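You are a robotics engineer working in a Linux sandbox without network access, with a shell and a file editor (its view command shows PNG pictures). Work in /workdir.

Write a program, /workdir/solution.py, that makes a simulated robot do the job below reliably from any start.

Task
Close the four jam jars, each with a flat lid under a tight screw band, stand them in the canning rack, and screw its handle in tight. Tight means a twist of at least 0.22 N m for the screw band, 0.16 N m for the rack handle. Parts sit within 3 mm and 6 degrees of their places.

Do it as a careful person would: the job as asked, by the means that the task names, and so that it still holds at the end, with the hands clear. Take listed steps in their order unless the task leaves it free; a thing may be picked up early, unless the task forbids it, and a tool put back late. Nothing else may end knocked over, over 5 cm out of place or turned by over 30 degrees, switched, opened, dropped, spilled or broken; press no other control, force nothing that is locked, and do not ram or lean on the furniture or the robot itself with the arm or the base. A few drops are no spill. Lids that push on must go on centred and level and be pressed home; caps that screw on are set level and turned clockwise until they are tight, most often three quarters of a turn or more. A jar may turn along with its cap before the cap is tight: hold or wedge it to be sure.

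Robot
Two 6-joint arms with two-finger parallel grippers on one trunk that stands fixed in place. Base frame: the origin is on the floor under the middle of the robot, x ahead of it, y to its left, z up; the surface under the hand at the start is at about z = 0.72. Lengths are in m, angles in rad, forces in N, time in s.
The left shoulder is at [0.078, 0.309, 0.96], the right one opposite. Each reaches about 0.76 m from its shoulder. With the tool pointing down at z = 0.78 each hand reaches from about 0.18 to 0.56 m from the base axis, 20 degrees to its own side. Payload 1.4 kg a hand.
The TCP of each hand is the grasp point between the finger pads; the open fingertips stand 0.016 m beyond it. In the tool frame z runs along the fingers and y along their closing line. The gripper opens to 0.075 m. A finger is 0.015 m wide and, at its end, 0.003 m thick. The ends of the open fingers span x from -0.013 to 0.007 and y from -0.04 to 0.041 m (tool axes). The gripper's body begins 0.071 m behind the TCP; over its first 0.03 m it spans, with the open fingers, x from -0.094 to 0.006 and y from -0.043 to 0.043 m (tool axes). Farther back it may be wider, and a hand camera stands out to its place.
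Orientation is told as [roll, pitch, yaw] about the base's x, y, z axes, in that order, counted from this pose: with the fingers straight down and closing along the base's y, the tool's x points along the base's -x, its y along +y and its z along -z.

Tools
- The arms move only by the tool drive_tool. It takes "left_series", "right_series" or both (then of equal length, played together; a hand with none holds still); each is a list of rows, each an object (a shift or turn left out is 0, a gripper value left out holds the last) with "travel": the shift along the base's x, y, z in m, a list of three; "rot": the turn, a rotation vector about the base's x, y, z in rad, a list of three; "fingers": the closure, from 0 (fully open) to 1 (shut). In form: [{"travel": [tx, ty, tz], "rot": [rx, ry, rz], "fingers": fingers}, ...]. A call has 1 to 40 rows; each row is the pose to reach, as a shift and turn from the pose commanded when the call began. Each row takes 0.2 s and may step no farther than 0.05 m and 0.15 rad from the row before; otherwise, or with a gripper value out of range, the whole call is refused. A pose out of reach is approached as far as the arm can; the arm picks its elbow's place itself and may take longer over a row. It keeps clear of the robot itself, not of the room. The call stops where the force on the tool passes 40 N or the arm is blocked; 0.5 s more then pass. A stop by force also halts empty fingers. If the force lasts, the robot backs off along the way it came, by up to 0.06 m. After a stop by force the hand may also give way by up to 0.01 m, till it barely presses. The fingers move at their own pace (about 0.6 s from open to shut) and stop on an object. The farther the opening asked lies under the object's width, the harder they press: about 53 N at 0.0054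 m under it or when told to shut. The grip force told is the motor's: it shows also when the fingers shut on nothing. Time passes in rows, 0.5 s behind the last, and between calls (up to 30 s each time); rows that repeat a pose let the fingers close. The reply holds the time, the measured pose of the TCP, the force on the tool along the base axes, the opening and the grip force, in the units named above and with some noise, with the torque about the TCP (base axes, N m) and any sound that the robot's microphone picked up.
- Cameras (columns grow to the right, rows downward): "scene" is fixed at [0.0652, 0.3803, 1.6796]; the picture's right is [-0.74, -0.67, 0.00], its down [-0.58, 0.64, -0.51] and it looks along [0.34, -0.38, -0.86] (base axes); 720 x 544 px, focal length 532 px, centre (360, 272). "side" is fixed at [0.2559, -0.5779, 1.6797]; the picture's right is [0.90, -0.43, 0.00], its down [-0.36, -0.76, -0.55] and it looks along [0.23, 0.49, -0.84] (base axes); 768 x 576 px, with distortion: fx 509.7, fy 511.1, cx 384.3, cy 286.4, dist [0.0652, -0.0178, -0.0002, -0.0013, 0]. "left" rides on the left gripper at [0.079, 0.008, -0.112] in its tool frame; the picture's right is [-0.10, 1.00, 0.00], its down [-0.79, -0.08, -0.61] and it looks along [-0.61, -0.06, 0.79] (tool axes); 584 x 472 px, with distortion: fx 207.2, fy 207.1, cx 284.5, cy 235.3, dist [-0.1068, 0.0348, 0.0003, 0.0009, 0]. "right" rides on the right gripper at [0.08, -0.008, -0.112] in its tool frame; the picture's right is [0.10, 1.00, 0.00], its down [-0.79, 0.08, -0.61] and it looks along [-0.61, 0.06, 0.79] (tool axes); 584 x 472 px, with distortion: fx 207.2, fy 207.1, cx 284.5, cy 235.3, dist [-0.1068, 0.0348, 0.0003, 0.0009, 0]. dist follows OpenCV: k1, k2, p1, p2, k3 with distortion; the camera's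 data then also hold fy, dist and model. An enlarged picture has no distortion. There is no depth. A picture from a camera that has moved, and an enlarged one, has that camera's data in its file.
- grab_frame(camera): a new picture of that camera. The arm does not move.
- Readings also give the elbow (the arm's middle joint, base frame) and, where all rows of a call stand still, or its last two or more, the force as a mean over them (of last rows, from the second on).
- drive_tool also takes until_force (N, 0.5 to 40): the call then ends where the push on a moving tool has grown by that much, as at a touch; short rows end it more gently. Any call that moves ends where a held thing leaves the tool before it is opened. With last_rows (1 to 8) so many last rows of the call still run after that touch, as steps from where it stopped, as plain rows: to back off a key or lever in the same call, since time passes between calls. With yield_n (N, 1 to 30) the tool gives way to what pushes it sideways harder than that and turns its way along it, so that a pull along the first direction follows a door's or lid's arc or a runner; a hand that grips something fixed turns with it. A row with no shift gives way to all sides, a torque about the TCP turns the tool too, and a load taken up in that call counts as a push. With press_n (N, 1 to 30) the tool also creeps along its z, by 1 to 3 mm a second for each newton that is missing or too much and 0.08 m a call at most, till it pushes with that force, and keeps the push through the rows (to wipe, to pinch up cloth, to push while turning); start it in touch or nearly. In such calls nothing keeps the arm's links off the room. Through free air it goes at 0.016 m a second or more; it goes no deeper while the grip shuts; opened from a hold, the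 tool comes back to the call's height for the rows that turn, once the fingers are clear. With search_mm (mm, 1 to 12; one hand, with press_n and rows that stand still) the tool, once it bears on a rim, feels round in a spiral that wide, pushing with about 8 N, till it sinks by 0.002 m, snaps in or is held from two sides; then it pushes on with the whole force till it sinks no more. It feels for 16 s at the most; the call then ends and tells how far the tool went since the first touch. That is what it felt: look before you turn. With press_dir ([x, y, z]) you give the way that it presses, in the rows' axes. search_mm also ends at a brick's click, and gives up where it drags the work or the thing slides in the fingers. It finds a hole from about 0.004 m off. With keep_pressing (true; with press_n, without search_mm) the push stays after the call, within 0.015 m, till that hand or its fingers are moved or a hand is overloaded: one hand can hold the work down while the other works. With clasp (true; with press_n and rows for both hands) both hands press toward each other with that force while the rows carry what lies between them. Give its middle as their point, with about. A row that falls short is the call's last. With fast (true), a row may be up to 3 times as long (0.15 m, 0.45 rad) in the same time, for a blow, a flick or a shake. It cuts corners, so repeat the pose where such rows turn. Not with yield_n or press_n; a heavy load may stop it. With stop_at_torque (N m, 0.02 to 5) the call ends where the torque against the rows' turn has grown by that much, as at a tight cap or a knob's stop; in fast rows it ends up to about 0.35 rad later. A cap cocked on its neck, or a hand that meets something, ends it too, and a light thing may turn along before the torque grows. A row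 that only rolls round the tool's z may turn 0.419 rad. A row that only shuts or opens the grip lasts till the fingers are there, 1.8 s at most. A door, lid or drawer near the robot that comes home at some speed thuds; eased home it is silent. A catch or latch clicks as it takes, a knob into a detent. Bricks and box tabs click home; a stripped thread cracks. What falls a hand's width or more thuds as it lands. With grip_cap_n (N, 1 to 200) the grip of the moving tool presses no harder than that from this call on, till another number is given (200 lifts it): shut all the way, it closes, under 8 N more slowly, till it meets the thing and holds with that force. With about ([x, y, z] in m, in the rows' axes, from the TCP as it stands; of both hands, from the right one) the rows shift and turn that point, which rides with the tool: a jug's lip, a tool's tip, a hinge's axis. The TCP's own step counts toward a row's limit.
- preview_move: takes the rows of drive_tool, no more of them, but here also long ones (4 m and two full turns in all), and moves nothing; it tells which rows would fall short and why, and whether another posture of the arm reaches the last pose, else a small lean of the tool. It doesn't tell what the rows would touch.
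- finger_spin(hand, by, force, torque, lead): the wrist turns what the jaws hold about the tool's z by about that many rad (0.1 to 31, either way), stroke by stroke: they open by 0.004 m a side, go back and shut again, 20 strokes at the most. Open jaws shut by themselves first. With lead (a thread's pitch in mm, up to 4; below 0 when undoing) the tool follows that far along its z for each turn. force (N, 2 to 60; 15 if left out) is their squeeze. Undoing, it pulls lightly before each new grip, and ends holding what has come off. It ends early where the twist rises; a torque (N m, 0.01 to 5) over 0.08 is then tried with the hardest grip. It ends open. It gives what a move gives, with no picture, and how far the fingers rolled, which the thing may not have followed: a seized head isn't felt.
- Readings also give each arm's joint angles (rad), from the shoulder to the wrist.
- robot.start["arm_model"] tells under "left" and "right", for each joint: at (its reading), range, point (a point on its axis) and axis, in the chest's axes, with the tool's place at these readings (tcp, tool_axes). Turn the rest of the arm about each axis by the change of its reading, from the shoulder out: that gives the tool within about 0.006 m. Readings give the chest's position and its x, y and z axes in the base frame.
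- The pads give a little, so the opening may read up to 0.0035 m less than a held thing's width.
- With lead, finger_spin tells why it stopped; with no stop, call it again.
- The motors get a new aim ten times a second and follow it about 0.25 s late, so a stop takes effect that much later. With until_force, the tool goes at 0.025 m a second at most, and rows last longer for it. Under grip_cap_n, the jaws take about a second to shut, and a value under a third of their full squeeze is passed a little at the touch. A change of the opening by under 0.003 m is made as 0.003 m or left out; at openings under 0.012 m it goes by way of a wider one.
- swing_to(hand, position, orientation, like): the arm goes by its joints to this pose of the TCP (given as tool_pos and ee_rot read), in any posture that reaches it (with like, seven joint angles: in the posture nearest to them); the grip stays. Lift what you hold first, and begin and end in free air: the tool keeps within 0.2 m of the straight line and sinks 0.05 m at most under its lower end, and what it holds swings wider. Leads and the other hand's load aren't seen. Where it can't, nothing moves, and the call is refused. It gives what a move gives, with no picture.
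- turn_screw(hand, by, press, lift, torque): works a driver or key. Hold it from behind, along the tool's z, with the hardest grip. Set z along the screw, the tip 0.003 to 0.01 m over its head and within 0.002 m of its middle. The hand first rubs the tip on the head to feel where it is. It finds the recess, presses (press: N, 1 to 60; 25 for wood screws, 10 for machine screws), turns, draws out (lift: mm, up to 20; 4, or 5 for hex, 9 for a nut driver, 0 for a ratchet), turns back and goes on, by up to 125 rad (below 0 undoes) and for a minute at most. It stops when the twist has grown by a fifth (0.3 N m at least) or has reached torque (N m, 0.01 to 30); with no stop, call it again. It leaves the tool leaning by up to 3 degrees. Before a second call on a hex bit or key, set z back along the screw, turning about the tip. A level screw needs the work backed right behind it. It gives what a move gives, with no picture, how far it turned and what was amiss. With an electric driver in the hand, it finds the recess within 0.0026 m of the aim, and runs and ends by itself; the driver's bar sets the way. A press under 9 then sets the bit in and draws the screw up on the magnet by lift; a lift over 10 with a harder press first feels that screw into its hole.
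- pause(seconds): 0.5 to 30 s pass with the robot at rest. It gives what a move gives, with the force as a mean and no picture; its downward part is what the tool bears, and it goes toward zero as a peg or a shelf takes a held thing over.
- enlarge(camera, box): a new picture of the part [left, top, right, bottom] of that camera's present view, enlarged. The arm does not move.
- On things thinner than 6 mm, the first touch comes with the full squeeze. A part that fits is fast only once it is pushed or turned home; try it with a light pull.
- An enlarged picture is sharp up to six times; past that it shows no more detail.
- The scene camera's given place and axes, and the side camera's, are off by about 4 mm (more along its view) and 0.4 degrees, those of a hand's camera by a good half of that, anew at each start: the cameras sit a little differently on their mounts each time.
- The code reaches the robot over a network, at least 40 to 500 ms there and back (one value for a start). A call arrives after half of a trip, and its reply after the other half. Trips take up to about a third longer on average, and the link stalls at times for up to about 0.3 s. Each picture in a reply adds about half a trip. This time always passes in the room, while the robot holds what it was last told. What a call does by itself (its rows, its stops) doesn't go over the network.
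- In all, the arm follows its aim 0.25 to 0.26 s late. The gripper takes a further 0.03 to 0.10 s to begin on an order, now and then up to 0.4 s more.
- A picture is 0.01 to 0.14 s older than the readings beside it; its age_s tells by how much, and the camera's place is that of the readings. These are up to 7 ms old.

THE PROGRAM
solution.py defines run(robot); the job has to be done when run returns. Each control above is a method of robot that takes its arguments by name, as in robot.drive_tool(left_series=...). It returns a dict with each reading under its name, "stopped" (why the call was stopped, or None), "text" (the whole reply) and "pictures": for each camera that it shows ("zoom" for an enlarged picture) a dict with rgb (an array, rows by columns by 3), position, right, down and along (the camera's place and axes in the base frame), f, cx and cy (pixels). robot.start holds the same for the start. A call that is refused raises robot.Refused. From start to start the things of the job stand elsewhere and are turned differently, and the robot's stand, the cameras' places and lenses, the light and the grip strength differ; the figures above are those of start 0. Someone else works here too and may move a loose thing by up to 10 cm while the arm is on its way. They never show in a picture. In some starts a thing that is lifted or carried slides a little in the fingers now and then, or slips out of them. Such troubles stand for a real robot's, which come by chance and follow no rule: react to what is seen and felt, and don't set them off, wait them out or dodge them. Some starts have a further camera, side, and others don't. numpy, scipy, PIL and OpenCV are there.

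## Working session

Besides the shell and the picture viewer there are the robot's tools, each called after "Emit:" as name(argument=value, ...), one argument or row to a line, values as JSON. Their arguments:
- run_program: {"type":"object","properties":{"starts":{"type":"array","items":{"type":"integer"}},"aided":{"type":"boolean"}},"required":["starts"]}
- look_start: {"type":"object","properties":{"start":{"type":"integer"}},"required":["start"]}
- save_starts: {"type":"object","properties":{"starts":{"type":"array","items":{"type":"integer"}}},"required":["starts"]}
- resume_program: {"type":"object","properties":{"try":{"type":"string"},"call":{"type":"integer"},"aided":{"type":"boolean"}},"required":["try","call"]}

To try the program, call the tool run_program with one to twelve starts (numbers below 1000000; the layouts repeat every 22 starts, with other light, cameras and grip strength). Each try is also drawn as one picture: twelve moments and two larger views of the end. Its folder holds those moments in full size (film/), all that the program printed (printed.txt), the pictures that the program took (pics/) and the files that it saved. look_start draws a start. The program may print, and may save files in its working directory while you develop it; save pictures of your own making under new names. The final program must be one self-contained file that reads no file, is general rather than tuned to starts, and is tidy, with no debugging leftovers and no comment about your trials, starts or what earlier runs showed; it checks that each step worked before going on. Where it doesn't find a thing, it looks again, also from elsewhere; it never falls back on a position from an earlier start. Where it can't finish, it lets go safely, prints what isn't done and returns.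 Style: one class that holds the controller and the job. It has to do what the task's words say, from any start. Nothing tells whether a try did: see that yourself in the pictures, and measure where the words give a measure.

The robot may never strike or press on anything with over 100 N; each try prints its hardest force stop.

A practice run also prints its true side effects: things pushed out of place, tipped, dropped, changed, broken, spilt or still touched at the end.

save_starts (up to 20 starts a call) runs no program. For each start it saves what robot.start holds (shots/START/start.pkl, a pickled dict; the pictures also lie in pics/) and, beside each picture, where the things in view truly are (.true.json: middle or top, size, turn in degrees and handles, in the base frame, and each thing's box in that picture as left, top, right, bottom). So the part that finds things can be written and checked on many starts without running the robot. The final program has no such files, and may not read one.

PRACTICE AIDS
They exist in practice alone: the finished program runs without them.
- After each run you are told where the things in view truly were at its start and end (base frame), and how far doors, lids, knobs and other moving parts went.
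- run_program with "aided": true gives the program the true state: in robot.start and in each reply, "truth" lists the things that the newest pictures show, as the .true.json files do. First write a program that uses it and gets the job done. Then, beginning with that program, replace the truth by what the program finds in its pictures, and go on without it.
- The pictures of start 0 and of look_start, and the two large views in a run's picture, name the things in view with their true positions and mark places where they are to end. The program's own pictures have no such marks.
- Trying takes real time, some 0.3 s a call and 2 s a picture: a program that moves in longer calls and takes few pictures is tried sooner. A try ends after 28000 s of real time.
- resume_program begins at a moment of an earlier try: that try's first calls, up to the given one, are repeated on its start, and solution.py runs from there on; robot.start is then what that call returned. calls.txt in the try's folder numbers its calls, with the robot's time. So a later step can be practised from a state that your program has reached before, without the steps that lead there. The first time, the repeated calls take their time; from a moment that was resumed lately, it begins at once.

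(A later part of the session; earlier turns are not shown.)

```bash
cd /workdir && wc -l src/* && cat b.sh ed.py
```

```text
    80 src/a_geom.py
   243 src/b_see.py
    50 src/c_shapes.py
   227 src/d_arm.py
   244 src/e_world.py
   129 src/e_z_find.py
   144 src/f_ctl.py
    87 src/g_cal.py
    55 src/h_plan.py
   189 src/h_see.py
   310 src/i_pick.py
   295 src/j_job.py
  2053 total
#!/bin/bash
cd /workdir; cat src/*.py ex/base.py ex/$1.py > solution.py; python3 -c "import solution"
def sub(f,a,b,n=1):
    f=f if '/' in f else 'src/'+[g for g in __import__('os').listdir('src') if g.startswith(f)][0]
    s=open(f).read(); assert a in s,(f,a); open(f,'w').write(s.replace(a,b) if n==0 else s.replace(a,b,n))
def cut(f,a,b,new):
    f=f if '/' in f else 'src/'+[g for g in __import__('os').listdir('src') if g.startswith(f)][0]
    s=open(f).read(); i=s.index(a); j=s.index(b,i+1) if b else len(s); open(f,'w').write(s[:i]+new+s[j:])
```

```bash
cd /workdir && cat src/i_pick.py
```

```text
    # ---- planning

    def ease(self, arm, poses, gap, things):
        """How easily the hand takes each pose and leaves it again: 1 is freely, 0 hardly, -0.1 not at all."""
        flat = poses.reshape(-1, 4, 4)
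        ease, balls = np.full(len(flat), 1.1), hand_balls(gap)
        for rise in (0.0, 0.05, 0.02):
            able = np.flatnonzero(ease > -0.1)
            stops = frame(flat[able, :3, 3] + way_out(flat[able]) * rise, flat[able, :3, :3])
            joints = arm.joints_for(stops)
            room = arm.room(joints)
            ease[able] = np.min([ease[able], (room - 0.06) / 0.4, 1 + 0.1 * room], 0)
            keep = ease[able] > -0.1
            if not keep.any():
                break
            free = clearance(stops[keep], balls, things) + self.leeway
            ease[able[keep]] = np.min([ease[able[keep]], free / 0.01, arm.body_room(joints[keep]) / 0.015], 0)
        return np.minimum(ease, ease * arm.steadiness(arm.joints_for(flat))).reshape(poses.shape[:-2])

    def comfort(self, arm, thing, pose, *left_out):
        """How well each grip suits a thing at a pose: the easier and the more upright the better."""
        local = grips(thing.pinch)
        hands = pose @ local
        ease = self.ease(arm, hands, thing.pinch.gap, self.obstacles(thing, *left_out))
        lean, roll = np.arccos(-hands[..., 2, 2].clip(-1, 1)), np.abs(hands[..., 2, 1])
        return np.where(ease > 0, ease - 0.6 * lean - roll - 0.5 * endwise(local), -np.inf)

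    def free_spots(self, thing):
        """Places on the table before the robot, and how far each is from everything else."""
        x, y = np.meshgrid(np.arange(0.29, 0.39, 0.02), np.arange(-0.46, 0.29, 0.02))
        places = np.stack([x, y, TABLE_Z + 0.01 + 0 * x], -1).reshape(-1, 3)
        free = np.min([other.distance(places) + 0.03 * (other.kind in ("board", "rack"))
                       for other in self.things if other is not thing], 0)
        return places * [1, 1, 0], free

    def rests(self, thing):
        """Poses in which a thing can be put down on the way, to be taken anew."""
        places, free = self.free_spots(thing)
        merit = np.minimum(free, 0.12) - 0.3 * np.abs(places[:, 0] - 0.33)
        spots = [places[np.argmax(merit - 0.4 * np.abs(places[:, 1] - y))] for y in (-0.3, -0.15, 0.0, 0.15, 0.3)]
        others = [other for other in self.obstacles(thing) if other.kind in LOOSE]
        pedestals = [pedestal.pose for pedestal in self.parts("pedestal") if thing.kind == "lid"
                     and all(other.distance(pedestal.place) > 0.028 for other in others)]
        return pedestals + [frame(spot + (TABLE_Z + height) * UP, rot(tilt * heading(bearing)))
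                            for spot in spots for height, tilt in RESTING[thing.kind]
                            for bearing in (AROUND[::6] if tilt else AROUND[:1])]

    def placings(self, arm, goal, *left_out):
        """The hand's poses that have what it holds at a goal, spun about its own axis, and how easy each is."""
        hands = spun(goal, AROUND) @ inverse(arm.grip)
        return hands, self.ease(arm, hands, arm.pinch.gap, self.obstacles(*left_out))

    def route(self, thing, goal, *left_out, stops=0):
        """How best to take a thing to a goal with so many stops: (merit, arm, pose of the hand, first stop)."""
        best, vias = (-np.inf, None, None, None), self.rests(thing) if stops else []
        ahead = {arm: self.comfort(arm, thing, goal, *left_out).max(1) for arm in self.arms}
        ends = [(goal, ahead, np.inf)]
        resting = [{arm: self.comfort(arm, thing, via).max(1) for arm in self.arms} for via in vias]
        for _ in range(stops):
            ends = [(via, here, max(min(np.minimum(here[arm], there[arm]).max(), onward)
                                    for _, there, onward in ends for arm in self.arms))
                    for via, here in zip(vias, resting)]
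        for arm in self.arms:
            taking = self.comfort(arm, thing, thing.pose)
            for end, there, onward in ends:
                legs = np.array(np.broadcast_arrays(taking, there[arm][:, None], min(onward, 1.1)))
                merit = legs.min(0) + 0.2 * legs.sum(0) + self.random.normal(0, 0.03 * self.troubles, taking.shape)
                if merit.max() > best[0]:
                    hand = thing.pose @ grips(thing.pinch)[np.unravel_index(np.argmax(merit), merit.shape)]
                    best = (merit.max(), arm, hand, end)
        return best

    # ---- picking and placing

    def fetch(self, things, goal, *left_out):
        """Picks up the handiest of some things for a goal and gives the arm; None if it was only relayed."""
        for arm in self.arms:
            if arm.held in things:
                suits = self.troubles < 3 and self.placings(arm, goal, *left_out)[1].max() > -0.1
                return arm if suits else self.stow(arm)
        for stops in range(3):
            plans = [(*self.route(thing, goal, *left_out, stops=stops), thing) for thing in things]
            merit, arm, hand, end, thing = max(plans, key=lambda plan: plan[0])
            if merit > -np.inf:
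                self.take(arm, thing, hand)
                return self.put(arm, end) if stops else arm
        raise OutOfReach(things)

    def take(self, arm, thing, hand):
        """Looks at a thing from close by and picks it up."""
        self.park(self.other(arm))
        self.stow(arm)
        turn = (inverse(thing.pose) @ hand)[:3, :3]
        for _ in range(3):
            self.travel(arm, shifted(hand, 0.04 * way_out(hand)), thing.pinch.gap)
            expected = thing.pose
            self.sight(thing, arm)
            hand = thing.pose @ grips(thing.pinch, turn)
            if dist(thing.place, expected[:3, 3]) < 0.008 and between(thing.axis, expected[:3, 2]) < 0.15:
                return self.grasp(arm, thing, hand)
            if self.ease(arm, hand, thing.pinch.gap, self.obstacles(thing)) <= -0.1:
                break
        raise Trouble(f"the {thing.kind} isn't where it was")

    def grasp(self, arm, thing, hand):
        pinch = thing.pinch
        if endwise(inverse(thing.pose) @ hand):
            pinch = pinch._replace(width=pinch.length)
        self.glide(arm, hand, 0.25)
        if self.settle(arm, hand, (0, 0, pinch.depth), (0.0015, 0.0015, 0.0015)) > 0.006:
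            self.lose(thing)
            raise Trouble(f"the hand doesn't get to the {thing.kind}")
        if thing.kind == "lid" and pinch.depth > 0.0125:
            self.glide(arm, shifted(arm.pose, -0.003 * UP), 0.1)
        self.fingers(arm, 0, pinch.force)
        if abs(arm.gap - pinch.width) > 0.004:
            self.lose(thing, doubt=True)
            raise Trouble(f"the fingers missed the {thing.kind}")
        arm.held, arm.pinch, arm.grip = thing, pinch, centred(inverse(arm.pose) @ thing.pose)

    def bring(self, arm, goal, rise, target=None):
        """Takes what is in the hand high over a goal, and sees how it lies and where the goal's target is."""
        hands, ease = self.placings(arm, goal, target)
        if ease.max() <= -0.1:
            raise Trouble(f"no room to put the {arm.held.kind}")
        merit = ease + (ease > 0) - np.abs(hands[:, 2, 1]) - 0.6 * hands[:, 2, 2]
        if arm.held.kind == "handle":
            merit += (np.roll(ease, 3) > 0) - arm.side * hands[:, 1, 2]
        best = np.argmax(np.where(ease > -0.1, merit, -np.inf))
        goal = spun(goal, AROUND[best])
        aside = -0.02 * hands[best, :3, 0] * [1, 1, 0] * (target is not None and target.kind == "jar")
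        self.travel(arm, shifted(hands[best], aside + (rise + 0.025) * UP))
        planned = arm.grip
        self.check_grip(arm)
        if between(planned[:3, 2], arm.grip[:3, 2]) > 0.2:
            raise Trouble(f"the {arm.held.kind} has turned in the fingers")
        if not target:
            return goal
        before = target.pose
        self.sight(target, arm)
        if dist(target.place, before[:3, 3]) > 0.012 or not target.upright:
            raise Trouble(f"the {target.kind} isn't where it was")
        return target.pose @ inverse(before) @ goal

    def guide(self, arm, stops, pace):
        """Takes what the hand holds through these poses."""
        hands = [arm.pose, *(stop @ inverse(arm.grip) for stop in stops)]
        self.move(arm, np.vstack([self.line(arm, a, b) for a, b in zip(hands, hands[1:])]), pace)

    def hover(self, arm, pose):
        """Comes down to a pose with what the hand holds, and gets its lower end exactly there."""
        self.guide(arm, [shifted(pose, 0.012 * UP), pose], 0.2)
        self.centre(arm, pose)

    def centre(self, arm, pose):
        self.settle(arm, pose @ inverse(arm.grip), carry(arm.grip, arm.held.foot), (0.0005, 0.0005, 0.0015))

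    def put(self, arm, goal, short=0.0):
        """Sets what the hand holds down, or lets go of it so far over its place."""
        over = self.bring(arm, shifted(goal, short * UP), 0.004)
        self.guide(arm, [shifted(over, 0.016 * UP), shifted(over, 0.004 * UP)], 0.2)
        if arm.held.kind == "lid":
            self.centre(arm, shifted(over, 0.002 * UP))
        self.guide(arm, [shifted(over, -0.001 * UP)], 0.1)
        thing = self.release(arm)
        thing.pose = frame(np.r_[thing.place[:2], goal[2, 3]], over[:3, :3])
        self.sight(thing, arm)

    def stow(self, arm):
        """Frees the hand of what it holds, in whichever way that can be put down."""
        if not arm.held:
            return
        plans = [(self.placings(arm, shifted(rest, short * UP))[1].max(), rest, short)
                 for rest in self.rests(arm.held) for short in (0.0, 0.007)]
        plans = [(9 * min(ease, 0.3) + rest[2, 2] - 400 * short, rest, short) for ease, rest, short in plans
                 if ease > -0.1]
        if plans and self.troubles < 5:
            return self.put(arm, *max(plans, key=first)[1:])
        self.set_down(arm)
        raise Trouble("a thing had to be laid down as it came")

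    def set_down(self, arm):
        """Lowers what the hand holds onto a free spot, however it then lies, and lets go of it."""
        if not arm.held:
            return
        places, free = self.free_spots(arm.held)
        spot = places[np.argmax(np.minimum(free, 0.1) - 0.2 * np.linalg.norm(places - arm.shoulder, axis=1))]
        self.travel(arm, frame(spot + 0.87 * UP, hand_turn(arm.bearing(spot), 0.0)))
        path = arm.feasible(self.line(arm, arm.pose, shifted(arm.pose, -0.15 * UP)))
        free = np.cumprod(clearance(arm.pose_at(path), self.bulk(arm), self.obstacles()) > 0) > 0
        self.move(arm, [arm.joints, *path[free]], 0.3)
        self.lose(self.release(arm))

    def insert(self, arm, goal, rise, sink, pecks):
        """Lowers what the hand holds from over a goal into it, trying a little aside where it lands on a rim.

        Tells whether it went in, which is when it sank by so much.
        """
        self.hover(arm, shifted(goal, rise * UP))
        for aside in PECKS[:pecks]:
            over = shifted(goal, aside + rise * UP)
            if aside.any():
                self.guide(arm, [over], 0.1)
                self.centre(arm, over)
            self.guide(arm, [shifted(over, -(sink + 0.005) * UP)], 0.1)
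            if (arm.pose @ arm.grip)[2, 3] < over[2, 3] - sink:
                self.guide(arm, [shifted(goal, aside - 0.001 * UP)], 0.15)
                return True
            self.guide(arm, [over], 0.1)
        return False

    def holds(self, arm):
        """Tells whether what is in the hand stays down under a light pull."""
        low = arm.pose
        self.move(arm, self.line(arm, low, shifted(low, 0.006 * UP)), 0.1, push=-3.5)
        return arm.place[2] < low[2, 3] + 0.008

    def relax(self, arm):
        if arm.straining:
            with suppress(Trouble):
                self.move(arm, [arm.joints], 0.5)

    def release(self, arm, gap=None):
        """Opens the fingers and takes the hand up and away; gives what it held."""
        self.relax(arm)
        thing, arm.held = arm.held, None
        thing.pose = arm.pose @ arm.grip
        self.stand(thing)
        self.fingers(arm, gap or arm.pinch.gap)
        self.move(arm, arm.feasible(self.line(arm, arm.pose, shifted(arm.pose, 0.035 * way_out(arm.pose)))), 0.4)
        return thing

    # ---- screwing

    def strokes(self, arm, thing):
        """The best pose to take an upright thing in for a clockwise stroke, and how long that stroke is."""
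        hands = thing.pose @ grips(thing.pinch._replace(tilt=0.8))
        ease = self.ease(arm, hands, thing.pinch.gap, self.obstacles(thing))
        ahead = np.minimum.accumulate([np.roll(ease, k, 1) for k in range(26)])
        steps = np.sum(ahead > 0, 0) - 1
        merit = steps + 0.25 * ahead.clip(0).sum(0) - 15 * np.arccos(-hands[..., 2, 2].clip(-1, 1))
        best = np.unravel_index(np.argmax(np.where(steps > 0, merit, -np.inf)), merit.shape)
        return hands[best], max(steps[best], 0) * STEP

    def regrip(self, arm, thing):
        """Takes an upright thing, turned back as far as the arm allows; gives the stroke that is free."""
        if arm.held:
            self.release(arm)
        hand, stroke = self.strokes(arm, thing)
        if not stroke:
            raise Trouble(f"no room to turn the {thing.kind}")
        self.take(arm, thing, hand)
        return stroke

    def turn(self, arm, seat, by, push, step=np.pi):
        """Turns what the hand holds clockwise about an upright axis, in steps; tells if the hand is held back.

        The wrist is a spring: where it lags behind its aim by LAG, it twists with a quarter of a newton metre.
        """
        self.move(arm, [arm.joints], 0.5, push=push)
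        start = arm.pose @ arm.grip
        start = frame(np.r_[seat[:2], start[2, 3]], align(start[:3, 2], UP) @ start[:3, :3])
        path = arm.feasible(arm.joints_for(spun(start, np.linspace(0, -by, 2 + int(by / 0.1))) @ inverse(arm.grip)))
        for piece in np.array_split(path, max(1, round(len(path) * 0.1 / step))):
            self.move(arm, piece, 0.8, push=push)
            if self.lag(arm, piece[-1]) > LAG:
                return True
        return False

    @staticmethod
    def lag(arm, joints):
        return rotvec(arm.pose[:3, :3] @ arm.pose_at(joints)[:3, :3].T)[2]

    def meeting(self, arm):
        """Poses for the hand that holds a jar by its band and for the other one to hold its glass."""
        helper, count = self.other(arm), 40000
        low, high = [0.3, -0.2, 0.81, -0.4, -0.4, 0, 0, 1.4], [0.42, 0.2, 0.95, 0.4, 0.4, 6.3, 6.3, 1.75]
        *place, pitch, roll, spin, around, tilt = np.random.default_rng(0).uniform(low, high, (count, 8)).T
        jars = frame(np.transpose(place), euler("XYZ", pitch, roll, spin))
        turns = hand_turn(around, np.where(np.arange(count) % 2, tilt, -tilt))
        sides = jars @ frame(-0.008 * UP - turns @ [-0.001, 0, 0.003], turns)
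        stops = [(helper, sides), (arm, jars @ inverse(arm.grip)), (arm, spun(jars, -0.5) @ inverse(arm.grip)),
                 (helper, sides @ frame(-0.06 * UP, np.eye(3)))]
        able, ease = np.arange(count), np.ones(count)
        for hand, poses in stops:
            ease[able] = np.minimum(ease[able], (hand.room(hand.joints_for(poses[able])) - 0.1) / 0.25)
            able = able[ease[able] > 0]
        for hand, poses in stops:
            free = clearance(poses[able], self.bulk(hand), self.obstacles())
            free = np.minimum(free, hand.body_room(hand.joints_for(poses[able])))
            ease[able] = np.minimum(ease[able], (free - 0.01) / 0.015)
        for _, poses in stops[1:3]:
            free = clearance(arm.pose @ inverse(poses[able]) @ sides[able], hand_balls(OPEN), [arm], floor=-1.0)
            ease[able] = np.minimum(ease[able], (free - 0.008) / 0.012)
        merit = np.where(ease > 0, ease - 6 * jars[:, 2, 3] - 0.8 * np.hypot(pitch, roll), -np.inf)
        best = int(np.argmax(merit))
        if ease[best] <= 0:
            raise Trouble("no room for both hands")
        return stops[1][1][best], sides[best]

    def strain(self, arm, twist):
        """Twists what the hand holds until it turns no more; gives the twist that the wrist then bears."""
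        for _ in range(14):
            before = arm.pose
            self.move(arm, [arm.joints], 0.3, twist=twist)
            axis = (arm.pose @ arm.grip)[:3, 2]
            if abs(rotvec(arm.pose[:3, :3] @ before[:3, :3].T) @ axis) < 0.005 or arm.room(arm.joints) < 0.15:
                break
        return float(arm.torque @ axis)
```

```bash
cd /workdir && cat src/h_see.py
```

```text
    # ---- keeping track of the things

    def parts(self, kind):
        return [thing for thing in self.things if thing.kind == kind]

    def pose_of(self, thing):
        return next((arm.pose @ arm.grip for arm in self.arms if arm.held is thing), thing.pose)

    def unhidden(self, view, subject=None):
        """A view without the known things that may stand before a subject; with none, without them all."""
        depth = np.inf if subject in (None, self.rack) else dist(view.eye, self.pose_of(subject)[:3, 3])
        before = [thing for thing in self.things if thing is not subject and thing.kind in LOOSE
                  and dist(view.eye, self.pose_of(thing)[:3, 3]) < depth]
        return view.without(carry(self.pose_of(thing), hull) for thing in before for hull in thing.hulls())

    def look_at(self, thing, source):
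        size = {"rack": 0.25, "handle": 0.16}.get(thing.kind, 0.12)
        return self.unhidden(self.look(source, self.pose_of(thing)[:3, 3], size), thing)

    def lose(self, thing, doubt=False):
        """Forgets where a thing is; with doubt, it may never have been there."""
        if thing in self.things and thing is not self.rack:
            self.things.remove(thing)
            self.lost.append(thing)
            self.ghosts += [thing] * doubt

    def stand(self, thing):
        """Sets an upright jar's pose down on the table, the rack or a board; its band stays as high as it is."""
        if thing.kind == "jar" and thing.upright:
            ground = BOARD_Z if thing.place[2] > 0.762 else TABLE_Z
            level = 0.033 + (RACK_Z if dist(thing.place[:2], self.rack.place[:2]) < 0.09 else ground)
            if thing.stage == BANDED:
                thing.cap = np.clip(thing.cap + thing.place[2] - level, BAND_SEAT, BAND_START)
            thing.pose = frame(np.r_[thing.place[:2], level], np.eye(3))

    def sight(self, thing, arm):
        """Finds a thing's exact pose with the hand's camera."""
        for again in (False, True):
            if again:
                self.rise(arm, 0.025)
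            if thing.locate([self.look_at(thing, arm)]):
                return
        self.lose(thing, doubt=True)
        raise Trouble(f"the {thing.kind} isn't where it should be")

    def check_grip(self, arm):
        """Sees how the thing lies in the fingers; the handle's lean doesn't show from the hand that holds it."""
        if abs(arm.gap - arm.pinch.width) > 0.004:
            raise Trouble(f"the {arm.held.kind} has slipped")
        view = self.look_at(arm.held, arm)
        view.pose = inverse(arm.pose) @ view.pose
        roll, pitch, wider = {"band": (0.1, 0.3, 1), "handle": (0.005, 0.02, 1)}.get(arm.held.kind, (0.005, 0.02, 20))
        slack = np.array([0.004, 0.001, 0.004, roll, pitch, roll])
        grip, plainness = arm.held.follow(arm.grip, [view], slack, [3, 1, 3, 1, wider, 1], 30)
        if plainness > 1:
            arm.grip = frame(grip[:3, 3], align(arm.grip[:3, 2], grip[:3, 2]) @ arm.grip[:3, :3])

    def vantages(self, arm, foot):
        """Two poses, far apart, from which the other hand's camera sees past this hand and the jars to a point."""
        helper = self.other(arm)
        poses = self.outlooks(helper, (foot + self.rack.place) / 2)
        poses = poses[clearance(poses, hand_balls(OPEN), [arm]) > 0.035]
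        sights = (poses @ helper.eye)[:, :3, 3] - foot
        rays = foot + np.linspace(0.1, 1, 19)[:, None, None] * sights
        gaps = [hull_distance(hull, rays + height * UP) for hull in arm.hulls() for height in (0.0, 0.025)]
        gaps = np.min(gaps + [jar.distance(rays + 0.015 * UP) for jar in self.parts("jar")], (0, 1), initial=0.002)
        free = np.argsort(-gaps, kind="stable")[:300]
        sights, gaps = unit(sights[free]), gaps[free]
        merit = np.abs(np.cross(sights[:, None], sights)[..., 2]) + 40 * (gaps[:, None] + gaps)
        return poses[free[list(np.unravel_index(np.argmax(merit), merit.shape))]] if len(free) else []

    def gauge(self, arm):
        """Measures from several sides how the thing in the hand stands to the rack."""
        helper, thing, views = self.other(arm), arm.held, []
        stations = self.vantages(arm, carry(arm.pose @ arm.grip, thing.foot))
        for source, station in [(None, None), (arm, None), *((helper, pose) for pose in stations)]:
            with suppress(Trouble):
                if station is not None:
                    self.travel(helper, station)
                rack = copy(self.rack)
                if rack.locate([self.look_at(self.rack, source)]):
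                    views.append(self.look_at(thing, source))
                    views[-1].pose = inverse(arm.pose) @ self.rack.pose @ inverse(rack.pose) @ views[-1].pose
        self.park(helper)
        if len(views) < 2:
            raise Trouble("the rack isn't where it was")
        slack = np.array([0.005, 0.004, 0.005, 0.04, 0.08, 0.04])
        grip, plainness = thing.around(arm.grip, views, slack, [1.5, 1, 1.5, 1.5, 6.5, 1.5])
        if plainness < 1.2:
            raise Trouble(f"the {thing.kind} isn't seen in the hand")
        arm.grip = frame(grip[:3, 3], align(arm.grip[:3, 2], grip[:3, 2]) @ arm.grip[:3, :3])

    def missing(self, kind):
        """How many things of a kind are neither known nor on a jar."""
        used = sum(jar.stage >= {"lid": LIDDED, "band": BANDED}.get(kind, np.inf) for jar in self.parts("jar"))
        return (1 if kind == "handle" else 4) - used - len(self.parts(kind))

    def confirm(self, thing, views):
        """Tells whether a thing may still be about where it was; one that has shifted is followed."""
        views, probe = [self.unhidden(view, thing) for view in views], copy(thing)
        showing = views[1:2] if thing is self.rack else best_views(views, thing.place)
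        covered = thing.kind == "jar" and any(dist(part.place, thing.place + BAND_START * UP) < 0.02
                                              for part in self.parts("lid") + self.parts("band"))
        if covered or not showing:
            return True
        if not probe.locate(showing):
            return False
        if dist(probe.place, thing.place) > 0.012 or thing is self.rack:
            thing.pose = probe.pose
        return True

    def finds(self, kind, views):
        """What looks like a missing thing of a kind, as (merit, thing).

        A find counts for less where such a thing was wrongly taken to be, or as a jar that has shed a screwed band.
        """
        lost = [thing for thing in self.lost if thing.kind == kind]
        highest = max([BARE] + [thing.stage + 1 for thing in lost])
        closed = kind == "jar" and sum(thing.screwed > 0 for thing in lost) >= self.missing(kind)
        found = [item for form in FORMS if form.kind == kind and form.stage <= highest
                 for item in find(form, [self.unhidden(view) for view in views], self.obstacles(),
                                  self.missing(kind) + 3)]
        if kind == "handle":
            handle = Thing(kind, shifted(self.rack.pose, HANDLE_START * UP))
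            showing = best_views([self.unhidden(view, handle) for view in views], handle.place)
            found.append((1.3 * handle.locate(showing) if showing else 0, handle))
        if closed:
            found = [(plainness + (0.15 if thing.stage == BANDED else -0.55), thing) for plainness, thing in found
                     if thing.stage == BANDED or thing.upright]
        ghosts = [ghost.place for ghost in self.ghosts if ghost.kind == kind]
        return [(plainness - 0.25 * sum(dist(thing.place, ghost) < 0.02 for ghost in ghosts), thing)
                for plainness, thing in found if plainness > 1]

    def seek(self, kind, views, least):
        """Adds to what is known the missing things of a kind that the views show so plainly."""
        for merit, thing in sorted(self.finds(kind, views), key=lambda item: -item[0] - 0.3 * item[1].stage):
            apart = all(dist(thing.place, other.place) > 0.04 for other in self.parts(kind))
            if merit > least and apart and self.missing(kind) > 0:
                self.adopt(thing)

    def adopt(self, thing):
        """Takes a find for real; it is the nearest lost thing of its kind, and as far screwed as that was."""
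        lost = [old for old in self.lost if old.kind == thing.kind]
        self.things.append(thing)
        self.stand(thing)
        if thing.kind == "lid" and not lost and thing.upright and 0.744 < thing.place[2] < 0.75:
            self.things.append(Thing("pedestal", thing.pose))
        if lost:
            was = min(lost, key=lambda old: dist(old.place, thing.place) + 0.1 * abs(old.stage - thing.stage))
            self.lost.remove(was)
            if was.stage == thing.stage == BANDED or (thing.kind == "handle" and self.mounted(thing)):
                thing.screwed, thing.tight = was.screwed, was.tight
                thing.cap = was.cap if was.tight else thing.cap

    def glance(self, arm, place):
        """Wide pictures of a place from two standpoints of the hand's camera."""
        views = []
        for station in self.stations(arm, place, 3)[::2]:
            self.travel(arm, station)
            views.append(self.look(arm, place, 0.42))
        self.park(arm)
        return views

    def survey(self):
        """Checks that everything is where it is thought to be, and looks for what is not."""
        views = [self.look(None, np.array([0.5, y, BOARD_Z]), 0.5) for y in (-0.42, -0.1, 0.22)]
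        before = self.rack.pose
        riders = [*filter(self.racked, self.parts("jar")), *filter(self.mounted, self.parts("handle"))]
        if not self.confirm(self.rack, views):
            self.find_rack(0.2)
        for rider in riders:
            rider.pose = self.rack.pose @ inverse(before) @ rider.pose
        for kind in LOOSE[::-1]:
            for thing in self.parts(kind):
                if thing in self.obstacles() and not self.confirm(thing, views):
                    self.lose(thing)
        for attempt, least in enumerate((1.3, 1.15, -np.inf)):
            if not any(self.missing(kind) > 0 for kind in LOOSE):
                return
            places = [thing.place for thing in self.lost[-2:] if not attempt]
            for place in places or [board.place - [0.12 * attempt, 0, 0] for board in self.parts("board")]:
                free = [arm for arm in self.arms if not arm.held] or self.arms
                views += self.glance(min(free, key=lambda arm: dist(arm.shoulder, place)), place)
            for board in self.parts("board"):
                board.pose = find_board(board.pose, views)
            for kind in LOOSE:
                if self.missing(kind) > 0 and (kind == "jar" or attempt == 2 or not self.missing("jar")):
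                    self.seek(kind, views, least)
```

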